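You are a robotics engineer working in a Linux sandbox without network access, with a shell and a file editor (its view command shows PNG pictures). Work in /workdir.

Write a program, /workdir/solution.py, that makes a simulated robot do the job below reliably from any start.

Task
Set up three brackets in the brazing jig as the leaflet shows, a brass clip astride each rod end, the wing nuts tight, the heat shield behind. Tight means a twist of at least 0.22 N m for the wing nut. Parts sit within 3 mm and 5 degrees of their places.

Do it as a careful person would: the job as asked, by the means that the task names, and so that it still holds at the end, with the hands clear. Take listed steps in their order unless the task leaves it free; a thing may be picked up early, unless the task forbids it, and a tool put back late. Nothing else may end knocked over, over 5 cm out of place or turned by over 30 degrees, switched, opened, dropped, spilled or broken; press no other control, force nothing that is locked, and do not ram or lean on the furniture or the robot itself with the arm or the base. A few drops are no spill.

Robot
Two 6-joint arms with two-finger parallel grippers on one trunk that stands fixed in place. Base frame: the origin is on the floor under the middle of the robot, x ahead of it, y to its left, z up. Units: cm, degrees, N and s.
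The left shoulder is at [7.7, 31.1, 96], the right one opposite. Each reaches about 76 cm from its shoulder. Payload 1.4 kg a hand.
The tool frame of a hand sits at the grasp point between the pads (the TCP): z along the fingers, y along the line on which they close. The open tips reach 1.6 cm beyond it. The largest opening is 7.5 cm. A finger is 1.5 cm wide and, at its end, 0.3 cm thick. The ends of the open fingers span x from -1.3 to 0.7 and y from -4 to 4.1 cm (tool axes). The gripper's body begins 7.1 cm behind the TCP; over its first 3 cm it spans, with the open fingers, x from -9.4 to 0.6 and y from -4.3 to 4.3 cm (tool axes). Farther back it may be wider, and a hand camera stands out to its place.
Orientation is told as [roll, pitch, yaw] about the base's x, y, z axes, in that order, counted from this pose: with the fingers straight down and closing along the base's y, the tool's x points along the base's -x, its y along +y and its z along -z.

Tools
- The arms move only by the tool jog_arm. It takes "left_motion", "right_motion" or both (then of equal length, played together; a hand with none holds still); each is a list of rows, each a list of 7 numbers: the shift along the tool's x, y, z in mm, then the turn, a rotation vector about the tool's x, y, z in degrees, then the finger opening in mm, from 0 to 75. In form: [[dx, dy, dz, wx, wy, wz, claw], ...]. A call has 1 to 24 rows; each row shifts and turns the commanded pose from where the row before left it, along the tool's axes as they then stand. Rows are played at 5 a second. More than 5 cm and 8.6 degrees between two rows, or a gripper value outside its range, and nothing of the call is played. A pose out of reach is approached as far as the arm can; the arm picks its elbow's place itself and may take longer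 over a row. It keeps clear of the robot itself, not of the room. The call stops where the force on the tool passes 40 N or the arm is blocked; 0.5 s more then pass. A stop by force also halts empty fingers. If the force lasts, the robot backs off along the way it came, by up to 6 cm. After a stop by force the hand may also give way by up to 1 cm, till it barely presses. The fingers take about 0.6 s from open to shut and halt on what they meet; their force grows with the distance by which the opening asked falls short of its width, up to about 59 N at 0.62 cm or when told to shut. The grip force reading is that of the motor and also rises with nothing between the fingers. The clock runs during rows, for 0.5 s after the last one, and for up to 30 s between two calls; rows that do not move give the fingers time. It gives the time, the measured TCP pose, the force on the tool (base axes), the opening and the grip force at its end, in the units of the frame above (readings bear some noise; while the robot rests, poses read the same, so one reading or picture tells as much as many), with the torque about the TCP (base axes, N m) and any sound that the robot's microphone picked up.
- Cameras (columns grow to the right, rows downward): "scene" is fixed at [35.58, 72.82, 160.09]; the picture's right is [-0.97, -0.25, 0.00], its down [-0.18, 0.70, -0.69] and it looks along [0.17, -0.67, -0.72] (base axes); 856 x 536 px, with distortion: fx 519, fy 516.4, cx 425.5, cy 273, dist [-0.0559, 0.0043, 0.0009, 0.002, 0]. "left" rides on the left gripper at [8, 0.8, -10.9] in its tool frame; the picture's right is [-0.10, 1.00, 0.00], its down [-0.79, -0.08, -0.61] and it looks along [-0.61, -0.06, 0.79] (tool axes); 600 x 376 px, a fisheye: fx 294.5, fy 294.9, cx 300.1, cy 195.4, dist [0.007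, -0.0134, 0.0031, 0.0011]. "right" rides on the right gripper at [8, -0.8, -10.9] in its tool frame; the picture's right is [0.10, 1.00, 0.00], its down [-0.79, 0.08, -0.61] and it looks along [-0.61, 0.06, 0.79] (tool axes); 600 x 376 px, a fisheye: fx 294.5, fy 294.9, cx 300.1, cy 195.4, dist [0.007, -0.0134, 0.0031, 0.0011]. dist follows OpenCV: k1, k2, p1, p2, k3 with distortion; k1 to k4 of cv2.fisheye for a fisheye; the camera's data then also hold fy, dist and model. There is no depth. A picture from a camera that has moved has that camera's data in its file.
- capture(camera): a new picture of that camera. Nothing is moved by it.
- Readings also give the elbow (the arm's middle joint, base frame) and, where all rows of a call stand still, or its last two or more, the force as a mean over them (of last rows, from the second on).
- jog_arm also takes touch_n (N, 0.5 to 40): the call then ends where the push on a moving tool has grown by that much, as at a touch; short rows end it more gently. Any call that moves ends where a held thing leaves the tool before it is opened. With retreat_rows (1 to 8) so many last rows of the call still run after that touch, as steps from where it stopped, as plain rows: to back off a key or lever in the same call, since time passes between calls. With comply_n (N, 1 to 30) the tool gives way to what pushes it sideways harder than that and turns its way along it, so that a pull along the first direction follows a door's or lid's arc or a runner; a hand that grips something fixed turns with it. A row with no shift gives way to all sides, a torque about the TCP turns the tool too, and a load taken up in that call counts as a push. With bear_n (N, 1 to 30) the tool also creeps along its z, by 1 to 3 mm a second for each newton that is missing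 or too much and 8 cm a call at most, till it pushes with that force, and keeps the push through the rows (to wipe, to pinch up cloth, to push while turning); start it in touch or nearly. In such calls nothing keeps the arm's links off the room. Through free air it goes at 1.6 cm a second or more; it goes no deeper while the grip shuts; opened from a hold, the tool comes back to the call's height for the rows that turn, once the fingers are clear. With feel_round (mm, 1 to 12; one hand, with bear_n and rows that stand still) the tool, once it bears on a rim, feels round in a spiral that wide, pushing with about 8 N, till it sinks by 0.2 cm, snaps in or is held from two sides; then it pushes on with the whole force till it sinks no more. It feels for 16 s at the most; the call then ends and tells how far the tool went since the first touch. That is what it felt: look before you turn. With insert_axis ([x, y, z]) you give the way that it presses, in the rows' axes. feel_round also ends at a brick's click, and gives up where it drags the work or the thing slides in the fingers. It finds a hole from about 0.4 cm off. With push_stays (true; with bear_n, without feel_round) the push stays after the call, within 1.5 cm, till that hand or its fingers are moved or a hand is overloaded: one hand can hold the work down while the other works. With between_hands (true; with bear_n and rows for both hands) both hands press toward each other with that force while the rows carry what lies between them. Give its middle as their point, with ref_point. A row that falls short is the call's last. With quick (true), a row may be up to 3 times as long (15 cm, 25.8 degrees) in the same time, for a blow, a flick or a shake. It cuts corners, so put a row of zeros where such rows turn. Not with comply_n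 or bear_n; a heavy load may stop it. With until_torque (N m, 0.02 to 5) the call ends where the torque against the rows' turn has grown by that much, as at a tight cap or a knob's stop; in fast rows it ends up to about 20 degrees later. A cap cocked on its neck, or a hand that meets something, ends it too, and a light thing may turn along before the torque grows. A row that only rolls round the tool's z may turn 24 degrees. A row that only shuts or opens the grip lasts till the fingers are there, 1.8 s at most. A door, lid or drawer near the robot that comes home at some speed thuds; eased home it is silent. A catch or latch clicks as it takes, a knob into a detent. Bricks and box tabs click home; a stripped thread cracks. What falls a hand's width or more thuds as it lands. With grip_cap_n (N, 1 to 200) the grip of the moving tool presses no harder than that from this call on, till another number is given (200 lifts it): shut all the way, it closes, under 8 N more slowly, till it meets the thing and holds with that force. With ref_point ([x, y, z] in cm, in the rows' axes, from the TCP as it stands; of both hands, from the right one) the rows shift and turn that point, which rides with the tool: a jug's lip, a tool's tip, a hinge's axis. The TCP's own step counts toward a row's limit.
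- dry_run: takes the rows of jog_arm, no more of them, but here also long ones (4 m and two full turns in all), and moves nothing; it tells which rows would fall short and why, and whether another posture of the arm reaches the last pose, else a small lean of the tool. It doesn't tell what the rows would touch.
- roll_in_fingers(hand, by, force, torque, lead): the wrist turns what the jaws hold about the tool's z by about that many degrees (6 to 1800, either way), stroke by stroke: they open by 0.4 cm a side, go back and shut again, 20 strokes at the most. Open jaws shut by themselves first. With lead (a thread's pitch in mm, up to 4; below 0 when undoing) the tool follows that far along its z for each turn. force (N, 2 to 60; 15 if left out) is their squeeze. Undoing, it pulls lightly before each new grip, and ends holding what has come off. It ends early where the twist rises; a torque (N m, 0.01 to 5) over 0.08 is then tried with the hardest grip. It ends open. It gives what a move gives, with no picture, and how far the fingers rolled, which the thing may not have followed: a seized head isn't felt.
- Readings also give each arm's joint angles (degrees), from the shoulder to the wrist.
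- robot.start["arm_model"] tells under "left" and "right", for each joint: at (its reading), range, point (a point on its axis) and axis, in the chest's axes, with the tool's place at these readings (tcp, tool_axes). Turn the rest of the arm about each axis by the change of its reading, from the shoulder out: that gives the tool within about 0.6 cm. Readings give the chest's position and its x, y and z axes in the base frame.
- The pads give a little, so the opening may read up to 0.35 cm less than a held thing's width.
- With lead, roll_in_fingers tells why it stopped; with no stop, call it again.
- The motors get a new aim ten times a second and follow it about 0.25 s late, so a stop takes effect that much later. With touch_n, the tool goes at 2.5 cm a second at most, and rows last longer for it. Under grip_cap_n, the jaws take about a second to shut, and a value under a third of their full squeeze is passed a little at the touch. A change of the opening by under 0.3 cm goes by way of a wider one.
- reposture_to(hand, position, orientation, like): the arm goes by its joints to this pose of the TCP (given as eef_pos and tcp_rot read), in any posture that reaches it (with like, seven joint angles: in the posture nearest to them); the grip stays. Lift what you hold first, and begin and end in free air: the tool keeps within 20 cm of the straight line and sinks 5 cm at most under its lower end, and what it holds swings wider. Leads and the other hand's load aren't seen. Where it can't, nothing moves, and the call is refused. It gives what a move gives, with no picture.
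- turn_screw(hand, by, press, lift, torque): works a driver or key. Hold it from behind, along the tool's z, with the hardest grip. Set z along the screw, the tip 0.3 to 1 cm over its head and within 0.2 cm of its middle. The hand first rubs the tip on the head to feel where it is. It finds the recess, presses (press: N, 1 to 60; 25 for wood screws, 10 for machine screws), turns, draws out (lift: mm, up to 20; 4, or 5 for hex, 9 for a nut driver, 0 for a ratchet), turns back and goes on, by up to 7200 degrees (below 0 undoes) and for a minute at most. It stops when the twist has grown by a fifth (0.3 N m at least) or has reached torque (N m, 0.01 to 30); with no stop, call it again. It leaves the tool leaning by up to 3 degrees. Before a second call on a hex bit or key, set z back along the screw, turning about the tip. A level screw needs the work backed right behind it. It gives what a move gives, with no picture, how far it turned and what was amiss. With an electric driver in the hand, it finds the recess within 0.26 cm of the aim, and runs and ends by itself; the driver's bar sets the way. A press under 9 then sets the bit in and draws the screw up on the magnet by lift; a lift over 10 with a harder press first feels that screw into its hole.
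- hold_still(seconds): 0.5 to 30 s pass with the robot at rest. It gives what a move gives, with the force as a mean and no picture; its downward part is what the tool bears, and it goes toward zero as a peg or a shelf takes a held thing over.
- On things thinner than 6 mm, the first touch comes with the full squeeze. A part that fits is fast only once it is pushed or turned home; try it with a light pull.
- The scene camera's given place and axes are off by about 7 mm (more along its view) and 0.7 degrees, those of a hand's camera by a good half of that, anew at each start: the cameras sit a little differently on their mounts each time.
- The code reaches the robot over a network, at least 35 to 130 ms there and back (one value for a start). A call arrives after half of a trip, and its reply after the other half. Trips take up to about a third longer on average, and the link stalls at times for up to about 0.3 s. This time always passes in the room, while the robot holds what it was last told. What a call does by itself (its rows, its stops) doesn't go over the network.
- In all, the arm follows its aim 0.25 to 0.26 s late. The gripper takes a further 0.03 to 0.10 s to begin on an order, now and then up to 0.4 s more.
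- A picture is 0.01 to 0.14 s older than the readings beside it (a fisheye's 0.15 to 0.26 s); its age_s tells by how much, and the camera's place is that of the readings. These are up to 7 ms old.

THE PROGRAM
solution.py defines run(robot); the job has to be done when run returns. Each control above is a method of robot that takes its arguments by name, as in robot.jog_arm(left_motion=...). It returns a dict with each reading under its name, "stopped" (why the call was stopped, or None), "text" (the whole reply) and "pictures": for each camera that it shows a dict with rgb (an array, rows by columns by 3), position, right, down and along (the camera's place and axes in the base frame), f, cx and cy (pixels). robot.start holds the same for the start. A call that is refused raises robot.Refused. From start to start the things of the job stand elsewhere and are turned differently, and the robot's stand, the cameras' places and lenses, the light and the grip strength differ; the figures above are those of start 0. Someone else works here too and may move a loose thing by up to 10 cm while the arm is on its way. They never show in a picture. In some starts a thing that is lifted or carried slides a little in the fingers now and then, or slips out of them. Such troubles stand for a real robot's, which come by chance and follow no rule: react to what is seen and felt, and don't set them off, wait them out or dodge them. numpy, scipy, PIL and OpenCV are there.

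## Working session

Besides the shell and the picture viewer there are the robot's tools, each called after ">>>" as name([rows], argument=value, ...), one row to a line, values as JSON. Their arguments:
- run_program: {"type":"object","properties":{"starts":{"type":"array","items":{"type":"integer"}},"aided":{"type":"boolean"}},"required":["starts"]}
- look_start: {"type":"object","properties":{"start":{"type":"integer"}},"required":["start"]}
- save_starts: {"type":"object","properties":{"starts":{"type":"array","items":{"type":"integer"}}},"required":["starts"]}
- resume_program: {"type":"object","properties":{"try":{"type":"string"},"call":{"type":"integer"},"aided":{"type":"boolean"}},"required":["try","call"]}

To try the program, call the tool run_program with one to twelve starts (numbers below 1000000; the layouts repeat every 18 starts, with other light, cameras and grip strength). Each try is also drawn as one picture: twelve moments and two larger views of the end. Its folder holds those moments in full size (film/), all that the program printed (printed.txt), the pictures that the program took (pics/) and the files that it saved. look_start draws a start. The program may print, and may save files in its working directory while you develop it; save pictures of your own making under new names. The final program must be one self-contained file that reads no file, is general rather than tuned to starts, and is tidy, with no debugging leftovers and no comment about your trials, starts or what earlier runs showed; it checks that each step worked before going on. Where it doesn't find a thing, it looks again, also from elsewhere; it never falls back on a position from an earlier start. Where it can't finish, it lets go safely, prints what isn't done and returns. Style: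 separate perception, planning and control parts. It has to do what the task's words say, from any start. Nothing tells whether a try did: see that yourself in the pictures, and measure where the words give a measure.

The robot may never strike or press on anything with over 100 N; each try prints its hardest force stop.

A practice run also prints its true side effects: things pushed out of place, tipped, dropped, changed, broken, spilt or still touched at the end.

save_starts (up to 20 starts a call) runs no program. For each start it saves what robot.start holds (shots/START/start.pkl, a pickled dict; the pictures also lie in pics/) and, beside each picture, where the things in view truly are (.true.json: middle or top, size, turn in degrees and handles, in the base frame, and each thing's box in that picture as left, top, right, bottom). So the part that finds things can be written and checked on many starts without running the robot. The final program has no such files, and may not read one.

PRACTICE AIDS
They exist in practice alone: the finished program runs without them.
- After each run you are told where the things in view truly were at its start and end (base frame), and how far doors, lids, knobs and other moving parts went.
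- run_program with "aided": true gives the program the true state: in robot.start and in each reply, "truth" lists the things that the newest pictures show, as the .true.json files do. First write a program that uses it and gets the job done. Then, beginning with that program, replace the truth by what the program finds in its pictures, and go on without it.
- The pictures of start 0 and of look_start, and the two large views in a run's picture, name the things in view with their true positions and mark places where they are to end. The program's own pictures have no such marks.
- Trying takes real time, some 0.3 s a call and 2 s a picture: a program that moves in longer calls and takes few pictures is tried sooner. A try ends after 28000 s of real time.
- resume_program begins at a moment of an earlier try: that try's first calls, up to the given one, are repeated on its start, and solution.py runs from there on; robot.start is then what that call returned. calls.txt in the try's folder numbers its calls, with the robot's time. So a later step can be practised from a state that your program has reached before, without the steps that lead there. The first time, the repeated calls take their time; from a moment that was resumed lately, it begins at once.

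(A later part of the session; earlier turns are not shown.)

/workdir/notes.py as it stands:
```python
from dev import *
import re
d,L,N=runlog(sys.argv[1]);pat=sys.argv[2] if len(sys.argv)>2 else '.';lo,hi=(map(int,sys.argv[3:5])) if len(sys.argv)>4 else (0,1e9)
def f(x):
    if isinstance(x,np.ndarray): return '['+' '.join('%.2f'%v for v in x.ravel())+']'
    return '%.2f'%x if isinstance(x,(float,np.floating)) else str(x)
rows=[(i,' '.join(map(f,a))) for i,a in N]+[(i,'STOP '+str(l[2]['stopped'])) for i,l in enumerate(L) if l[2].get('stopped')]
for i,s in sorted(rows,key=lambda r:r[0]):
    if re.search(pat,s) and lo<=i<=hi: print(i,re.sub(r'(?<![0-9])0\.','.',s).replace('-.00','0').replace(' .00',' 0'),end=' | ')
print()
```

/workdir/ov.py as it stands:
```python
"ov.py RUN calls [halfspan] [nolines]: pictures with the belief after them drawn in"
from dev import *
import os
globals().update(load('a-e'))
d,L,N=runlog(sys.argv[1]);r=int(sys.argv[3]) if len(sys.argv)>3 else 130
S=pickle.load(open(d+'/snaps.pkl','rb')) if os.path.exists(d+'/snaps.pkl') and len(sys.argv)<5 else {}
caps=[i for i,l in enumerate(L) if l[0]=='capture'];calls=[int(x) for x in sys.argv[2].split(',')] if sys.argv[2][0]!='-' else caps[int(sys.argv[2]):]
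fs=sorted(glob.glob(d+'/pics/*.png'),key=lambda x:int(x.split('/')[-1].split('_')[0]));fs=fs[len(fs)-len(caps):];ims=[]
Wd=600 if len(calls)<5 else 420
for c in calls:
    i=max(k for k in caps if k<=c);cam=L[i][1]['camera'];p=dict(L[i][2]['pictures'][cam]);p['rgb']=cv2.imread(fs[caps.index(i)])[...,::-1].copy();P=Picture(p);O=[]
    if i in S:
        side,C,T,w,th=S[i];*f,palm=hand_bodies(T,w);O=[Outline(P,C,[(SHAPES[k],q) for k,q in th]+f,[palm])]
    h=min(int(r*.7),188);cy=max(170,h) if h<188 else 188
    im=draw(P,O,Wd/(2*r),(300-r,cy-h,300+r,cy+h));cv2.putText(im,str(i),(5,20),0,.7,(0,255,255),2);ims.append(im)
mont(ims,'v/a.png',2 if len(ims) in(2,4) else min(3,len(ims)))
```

```bash
cd /workdir; python3 notes.py 029_start120 '^(leg|trouble|down|STOP|resync|amiss|board|twist|shield|right)' | cut -c1-12000; python3 ov.py 029_start101 327,346,353,379,454,488,514,560,934 70
```

```text
39 leg sheet 0 left 9.94 [47.91 41.11 75.92] 44.89 4.82 | 64 down [-.05 -.02 .04 -.08 -.35 .25] | 87 board [43.14 35.39 74.90] -.73 | 87 leg sheet 1 left 8.00 [39.68 40.54 75.95] 15.22 4.82 | 110 down [.00 .04 0 -.78 -.34 .45] | 114 leg sheet 2 left 6.50 [47.77 40.38 75.89] 4.53 4.82 | 139 down [.01 .02 .03 .27 -.50 .44] | 143 leg rod 0 right 8.05 [63.60 -32.79 76.14] 53.87 5.44 | 170 down [.08 .03 .03 .20 -.21 -.20] | 175 leg rod 1 right 6.82 [62.47 -24.46 76.16] 30.14 5.44 | 178 trouble a rod lies otherwise than it seemed | 178 leg rod 1 right 6.82 [63.36 -24.35 76.22] 30.19 5.44 | 203 down [.03 -.03 .04 .46 -.46 -.36] | 225 leg rod 2 right 6.74 [63.35 -40.86 76.18] 24.40 5.44 | 248 down [-.02 .01 .09 .24 -.49 -.33] | 252 leg clip 0 left 15.21 [31.85 26.69 75.30] 15.03 1.00 | 277 down [.02 .04 0 .01 .35 .53] | 281 leg clip 0 left 15.28 [31.96 31.53 75.31] 25.05 1.00 | 304 down [-.12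 -.03 .04 -.19 -.45 .06] | 308 leg clip 0 right 8.71 [53.76 5.07 81.69] 40.29 1.00 | 335 down [.04 -.08 .09 -.34 -.09 .45] | 339 leg clip 1 right 8.76 [33.89 27.78 75.30] 44.76 1.00 | 363 down [.09 -.13 .05 .07 -.52 -.47] | 370 trouble a clip does not sit right | 432 leg clip 1 right 8.47 [38.71 -29.57 74.41] 14.90 1.00 | 435 trouble a clip is not where it was seen | 438 leg clip 1 right 8.47 [34.27 8.01 74.41] 15.00 1.00 | 441 trouble a clip is not where it was seen | 446 leg clip 1 right 9.68 [28.84 6.87 74.41] 4.85 1.00 | 451 trouble a clip is not where it was seen | 456 leg clip 1 right 8.47 [34.38 -20.99 74.41] 15.04 1.00 | 461 trouble a clip is not where it was seen | 464 leg clip 1 right 8.47 [32.62 -31.00 74.41] 15.05 1.00 | 467 trouble a clip is not where it was seen | 470 leg clip 1 right 8.47 [32.81 -37.89 74.41] 15.12 1.00 | 473 trouble a clip is not where it was seen | 476 leg clip 1 right 8.47 [31.10 -41.95 74.41] 15.08 1.00 | 479 trouble a clip lies otherwise than it seemed | 479 leg clip 1 right 8.47 [30.74 -41.43 74.42] 14.46 1.00 | 482 trouble a clip lies otherwise than it seemed | 482 leg clip 1 right 8.47 [33.70 -40.47 74.41] 15.05 1.00 | 485 trouble a clip is not where it was seen | 488 leg clip 2 right 8.48 [31.77 -43.56 74.41] 20.09 1.00 | 491 trouble a clip is not where it was seen | 494 leg clip 2 right 14.97 [30.29 -45.58 74.41] 10.12 1.00 | 497 trouble a clip lies otherwise than it seemed | 497 leg clip 2 left 8.57 [39.50 31.40 75.29] 30.05 1.00 | 523 down [-.02 .09 .07 .32 -.17 .57] | 527 leg clip 3 left 8.48 [40.34 38.06 76.21] 19.97 1.00 | 531 trouble a clip lies otherwise than it seemed | 531 leg clip 3 left 8.48 [40.25 37.39 76.04] 14.79 1.00 | 535 trouble a clip is not where it was seen | 538 leg clip 3 left 8.48 [46.43 38.05 76.20] 19.96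 1.00 | 541 trouble a clip is not where it was seen | 544 leg clip 3 left 18.34 [46.51 37.92 76.29] 35.07 1.20 | 547 trouble a clip lies otherwise than it seemed | 547 leg clip 3 left 8.48 [47.05 31.21 75.24] 20.12 1.00 | 571 down [.14 -.03 -.02 .19 -2.29 .38] | 575 leg clip 4 left 8.47 [47.06 26.47 75.31] 14.90 1.00 | 598 down [-.08 -.04 .01 -.09 .06 -.27] | 602 trouble a clip is held awkwardly | 602 leg clip 4 left 8.47 [46.98 26.40 75.32] 14.89 1.00 | 626 down [-.14 .10 -.08 .37 -.85 .38] | 633 trouble a clip does not sit right | 633 leg clip 4 left 10.47 [50.13 8.38 82.60] 15.25 1.00 | 657 down [0 0 .07 -.24 -.28 0] | 661 trouble a clip is held awkwardly | 661 leg clip 4 left 10.47 [50.17 8.37 82.68] 15.80 1.00 | 684 down [.02 -.02 .10 -.15 .16 .23] | 688 leg clip 5 left 15.16 [26.50 8.09 74.41] 5.00 1.00 | 691 trouble a clip is not where it was seen | 694 leg clip 5 left 15.42 [24.72 9.25 74.41] 15.01 1.00 | 700 trouble a clip lies otherwise than it seemed | 700 leg clip 5 left 15.28 [25.76 9.72 74.44] 10.46 1.00 | 706 trouble a clip lies otherwise than it seemed | 706 leg clip 5 left 8.47 [32.18 38.17 76.21] 15.10 1.00 | 709 trouble a clip lies otherwise than it seemed | 709 leg clip 5 left 8.47 [32.07 38.01 76.30] 18.80 1.00 | 712 trouble a clip is not where it was seen | 715 leg clip 5 left 8.47 [39.45 26.52 75.32] 15.55 1.00 | 739 down [-.01 -.05 .06 -1.31 -.16 -.65] | 757 amiss [] | 760 leg strap 0 right 7.78 [49.68 -49.28 74.71] 49.97 6.38 | 788 down [-.01 -.08 1.47 -.46 .34 .23] | 801 down [.23 -.05 .09 .58 -.60 .12] | 814 leg strap 1 right 6.37 [40.50 -13.63 74.68] 34.07 6.38 | 840 down [.01 -.02 .01 .17 -.57 -.26] | 844 leg nut 0 right 8.10 [41.56 -40.97 75.95] 55.19 1.70 | 875 down [.40 .03 .12 -3.76 -3.16 .84] | 875 twist 84 | 955 STOP stopped in row 11 (left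 hand): the torque grew by the amount asked; the commanded pose is now the measured one | 956 STOP stopped in row 4 (left hand): the torque grew by the amount asked; the commanded pose is now the measured one | 961 leg nut 1 right 6.73 [43.48 -32.36 75.92] 40.49 1.70 | 989 down [-.10 .04 .12 .28 .80 .55] | 989 twist 91 | 1049 STOP stopped in row 3 (right hand): the held thing left the tool; the commanded pose is now the measured one | 1077 STOP stopped in row 11 (right hand): the torque grew by the amount asked; the commanded pose is now the measured one | 1078 STOP stopped in row 4 (right hand): the torque grew by the amount asked; the commanded pose is now the measured one | 1099 amiss ['clip'] | 1110 amiss ['clip'] | 1110 leg clip 4 left 10.47 [50.46 8.47 82.58] 16.03 1.00 | 1134 down [-.02 0 .06 -.01 .17 -.44] | 1141 shield seen .88 [13.15 .01 .01 -.01 .16 .07] | 1144 shield seen .91 [13.19 .01 .01 .01 .08 .06] | 1144 shield left [.00 -.35 7.55] (4, 26, 34) | 1172 down [.45 -.13 .23 -1.48 -1.56 1.00] | 1173 right [6.63 -.05 6.71] | 1174 right [7.58 0 6.30] | 1175 right [8.59 .08 5.92] | 1195 amiss [] | 1214 board [59.28 35.58 74.89] -1.57 | 
```

View /workdir/v/a.png

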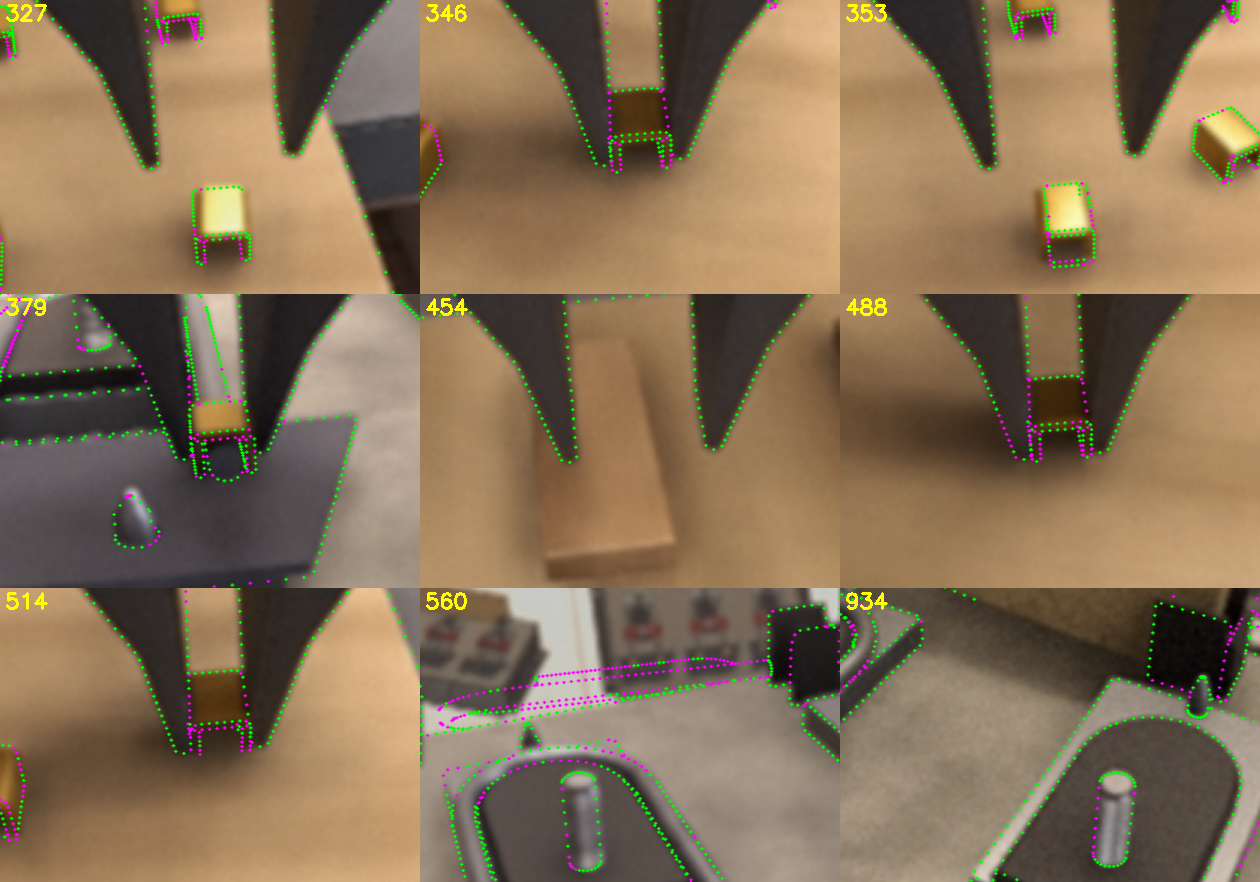

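```bash
cd /workdir; python3 notes.py 029_start120 '^(choose|sits)' | cut -c1-5000; echo;  python3 notes.py 029_start101 '^(choose|sits|found)' | cut -c1-5000; python3 ov.py 029_start120 360,363,367,370,630,633,745,1088,1099 80
```

```text
68 choose sheet 0 .85 .87 | 68 sits sheet [-.02 -.02 .01 -.02 .03 .27] | 114 choose sheet 0 .90 .91 | 114 sits sheet [.00 .01 0 -.04 -.02 .39] | 143 choose sheet 0 .96 .97 | 143 sits sheet [.01 .01 0 -.03 -.02 .25] | 175 choose rod 0 .65 .68 | 175 sits rod [-.03 .03 .01 .01 -.08 -.36] | 207 choose rod 0 .68 .69 | 207 sits rod [-.02 .02 .01 0 -.02 -.27] | 252 choose rod 0 .63 .64 | 252 sits rod [-.02 .02 .01 -.01 -.07 -.13] | 339 choose clip 0 .74 .78 | 339 sits clip [-.02 -.04 0 .14 -.19 .85] | 367 choose clip 0 .73 .89 | 370 choose clip 0 .52 .72 | 527 choose clip 0 .78 .81 | 527 sits clip [.18 .04 0 -.20 -.14 -1.56] | 575 choose clip 0 .77 .79 | 575 sits clip [.08 -.02 0 0 -.18 .10] | 630 choose clip 0 .62 .70 | 633 choose clip 0 .69 .75 | 633 sits clip [-.23 .04 0 -.12 -.20 -.95] | 688 choose clip 0 .70 .71 | 688 sits clip [.05 -.04 0 .15 -.12 -.47] | 743 choose clip 0 .63 .68 | 743 sits clip [.05 0 0 -.01 -.07 .25] | 746 choose clip 0 .68 .72 | 746 sits clip [.04 .02 0 -.01 .02 .05] | 746 choose clip 0 .69 .71 | 746 sits clip [.04 0 0 -.12 -.01 -.17] | 749 choose clip 0 .66 .76 | 749 choose clip 0 .58 .62 | 749 sits clip [.15 .04 -.01 -.15 -.01 -.23] | 752 choose clip 0 .75 .70 | 752 sits clip [.05 -.01 0 .05 -.23 .13] | 757 choose clip 0 .70 .70 | 757 sits clip [-.01 -.01 0 .01 -.04 .47] | 805 choose strap 0 .50 .89 | 808 choose strap 0 .86 .88 | 808 sits strap [.12 .01 .02 .03 0 -.20] | 844 choose strap 0 .90 .93 | 844 sits strap [.02 -.02 .01 .03 -.04 .31] | 881 choose nut 0 .76 .77 | 881 sits nut [0 -.01 .08 -.20 -.16 -1.02] |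 887 choose nut 0 .77 .78 | 905 choose nut 6 .86 .35 | 923 choose nut 7 .85 .61 | 941 choose nut 7 .85 .84 | 961 choose nut 0 .74 .36 | 995 choose nut 0 .72 .74 | 995 sits nut [-.01 0 .06 .31 .30 3.50] | 999 choose nut 11 .73 .76 | 1017 choose nut 4 .79 .39 | 1035 choose nut 9 .73 .45 | 1053 choose nut 3 .77 .56 | 1071 choose nut 10 .79 .48 | 1083 choose nut 11 .78 .73 | 1088 choose clip 0 .73 .73 | 1088 sits clip [.03 .01 0 -.01 -.04 .16] | 1088 choose clip 0 .66 .67 | 1088 sits clip [.02 -.01 0 -.04 -.01 -.04] | 1091 choose clip 0 .63 .67 | 1091 sits clip [.05 .02 0 -.08 -.11 -.03] | 1091 choose clip 0 .57 .62 | 1091 sits clip [.14 .04 -.01 -.13 -.04 -.06] | 1096 choose clip 0 .58 .72 | 1099 choose clip 0 .71 .79 | 1104 choose clip 0 .72 .72 | 1104 sits clip [.03 .01 0 -.02 -.06 .13] | 1104 choose clip 0 .66 .76 | 1107 choose clip 0 .74 .91 | 1110 choose clip 0 .62 .66 | 1110 sits clip [.05 .01 0 -.05 -.08 .14] | 1110 choose clip 0 .61 .64 | 1110 sits clip [.13 .04 -.01 -.12 0 -.66] | 1138 choose clip 0 .71 .77 | 1138 sits clip [.04 .01 0 -.01 -.10 .25] | 1178 choose shield 0 .28 .94 | 1181 choose shield 0 .27 .95 | 1184 choose rod 0 .73 .70 | 1184 sits rod [-.02 .09 0 -.01 -.07 .12] | 1184 choose sheet 0 .90 .91 | 1184 sits sheet [-.01 .02 0 -.02 -.03 .97] | 1184 choose clip 0 .66 .68 | 1184 sits clip [.01 0 0 .04 -.09 .42] | 1184 choose clip 0 .66 .69 | 1184 sits clip [.01 -.02 0 -.02 0 -.42] | 1184 choose strap 0 .83 .84 | 1184 sits strap [.04 -.02 .01 -.01 -.08 .78] | 1187 choose rod 0 .72 .79 | 1187 choose clip 0 .59 .68 | 1187 choose sheet 0 .92 .94 | 1187 sits sheet [-.01 .02 0 0 -.02 .35] | 1187 choose clip 0 .60 .62 | 1187 sits clip [.14 .04 -.01 -.11 -.02 -.19] | 1187 choose strap 0 .83 .86 | 1187 sits strap [-.01 -.05 -.01 .02 -.07 .47] | 1190 choose rod 0 .64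 .55 | 1190 sits rod [.01 .03 0 -.01 -.05 -.34] | 1190 choose clip 0 .77 .76 | 1190 sits clip [.04 .01 0 -.02 -.13 .36] | 1195 choose sheet 0 .97 .98 | 1195 sits sheet [.02 .02 0 -.02 0 .48] | 1195 choose rod 0 .66 .67 | 1195 sits rod [-.02 -.01 .01 .04 .02 .25] | 

71 choose sheet 0 .59 .75 | 74 choose sheet 0 .70 .90 | 105 choose sheet 0 .82 .85 | 105 sits sheet [0 .05 .01 -.04 .01 .27] | 152 choose sheet 0 .85 .85 | 152 sits sheet [-.03 -.03 .01 -.02 -.01 .05] | 181 choose sheet 0 .82 .88 | 181 sits sheet [.03 -.04 0 .01 -.01 -.05] | 217 choose rod 0 .73 .65 | 217 sits rod [-.06 .06 0 .02 -.06 -.60] | 264 choose rod 0 .60 .61 | 264 sits rod [-.01 .01 .01 .01 -.01 -.54] | 383 choose clip 0 .65 .82 | 386 choose clip 0 .64 .69 | 386 sits clip [-.13 .05 0 -.16 -.14 .23] | 413 choose clip 0 .69 .72 | 413 sits clip [.15 -.01 0 .05 -.16 .59] | 445 choose clip 0 .60 .66 | 448 choose clip 0 .62 .65 | 448 sits clip [-.17 .01 0 -.04 -.09 -.36] | 554 choose clip 0 .64 .68 | 554 sits clip [-.20 .01 0 -.06 -.05 -.36] | 557 choose clip 0 .61 .64 | 557 sits clip [.11 .01 0 -.08 -.12 -.01] | 557 choose clip 0 .61 .80 | 560 choose clip 0 .65 .78 | 593 choose clip 0 .72 .64 | 593 sits clip [-.12 0 0 .02 -.21 .16] | 598 choose clip 0 .62 .79 | 601 choose clip 0 .63 .74 | 604 choose clip 0 .65 .67 | 604 sits clip [.16 -.01 0 -.03 -.10 -.02] | 604 choose clip 0 .61 .64 | 604 sits clip [-.17 -.03 .01 .18 .05 -.07] | 638 choose strap 0 .88 .89 | 638 sits strap [-.06 -.01 .02 .02 0 -.06] | 671 choose nut 0 .76 .77 | 671 sits nut [-.01 0 .07 .11 .01 .30] | 675 choose nut 11 .71 .72 | 693 choose nut 4 .73 .37 | 711 choose nut 10 .75 .39 | 729 choose nut 11 .81 .60 | 747 choose nut 4 .69 .35 | 759 choose nut 11 .75 .54 | 764 choose clip 0 .61 .70 | 764 choose clip 0 .61 .77 | 767 choose clip 0 .70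 .75 | 767 sits clip [.20 .01 0 0 -.03 1.00] | 767 choose clip 0 .64 .79 | 797 choose clip 0 .68 .69 | 797 sits clip [-.19 0 0 -.04 -.15 -.04] | 802 choose clip 0 .61 .65 | 802 sits clip [.17 .01 0 -.05 -.04 .02] | 802 choose clip 0 .64 .83 | 805 choose clip 0 .64 .92 | 865 choose clip 0 .66 .82 | 868 choose clip 0 .67 .68 | 868 sits clip [-.11 -.02 -.01 .05 -.02 -.15] | 917 choose shield 0 .23 .91 | 920 choose shield 0 .26 .66 | 923 choose rod 0 .71 .74 | 923 sits rod [.03 .03 .01 0 -.10 -.89] | 923 choose sheet 0 .89 .92 | 923 sits sheet [.01 -.04 0 0 -.04 .07] | 926 choose strap 0 .81 .84 | 926 sits strap [0 .01 -.01 0 .07 .85] | 926 choose sheet 0 .80 .92 | 926 choose clip 0 .61 .67 | 926 sits clip [.19 .01 0 -.08 -.02 -.02] | 926 choose clip 0 .62 .64 | 926 sits clip [-.16 -.01 0 .07 .02 -.22] | 926 choose rod 0 .69 .83 | 929 choose sheet 0 .77 .92 | 929 choose rod 0 .60 .65 | 929 sits rod [.02 .01 0 -.01 -.06 -.10] | 934 choose sheet 0 .96 .98 | 934 sits sheet [.02 -.01 0 -.03 .03 .26] | 
```

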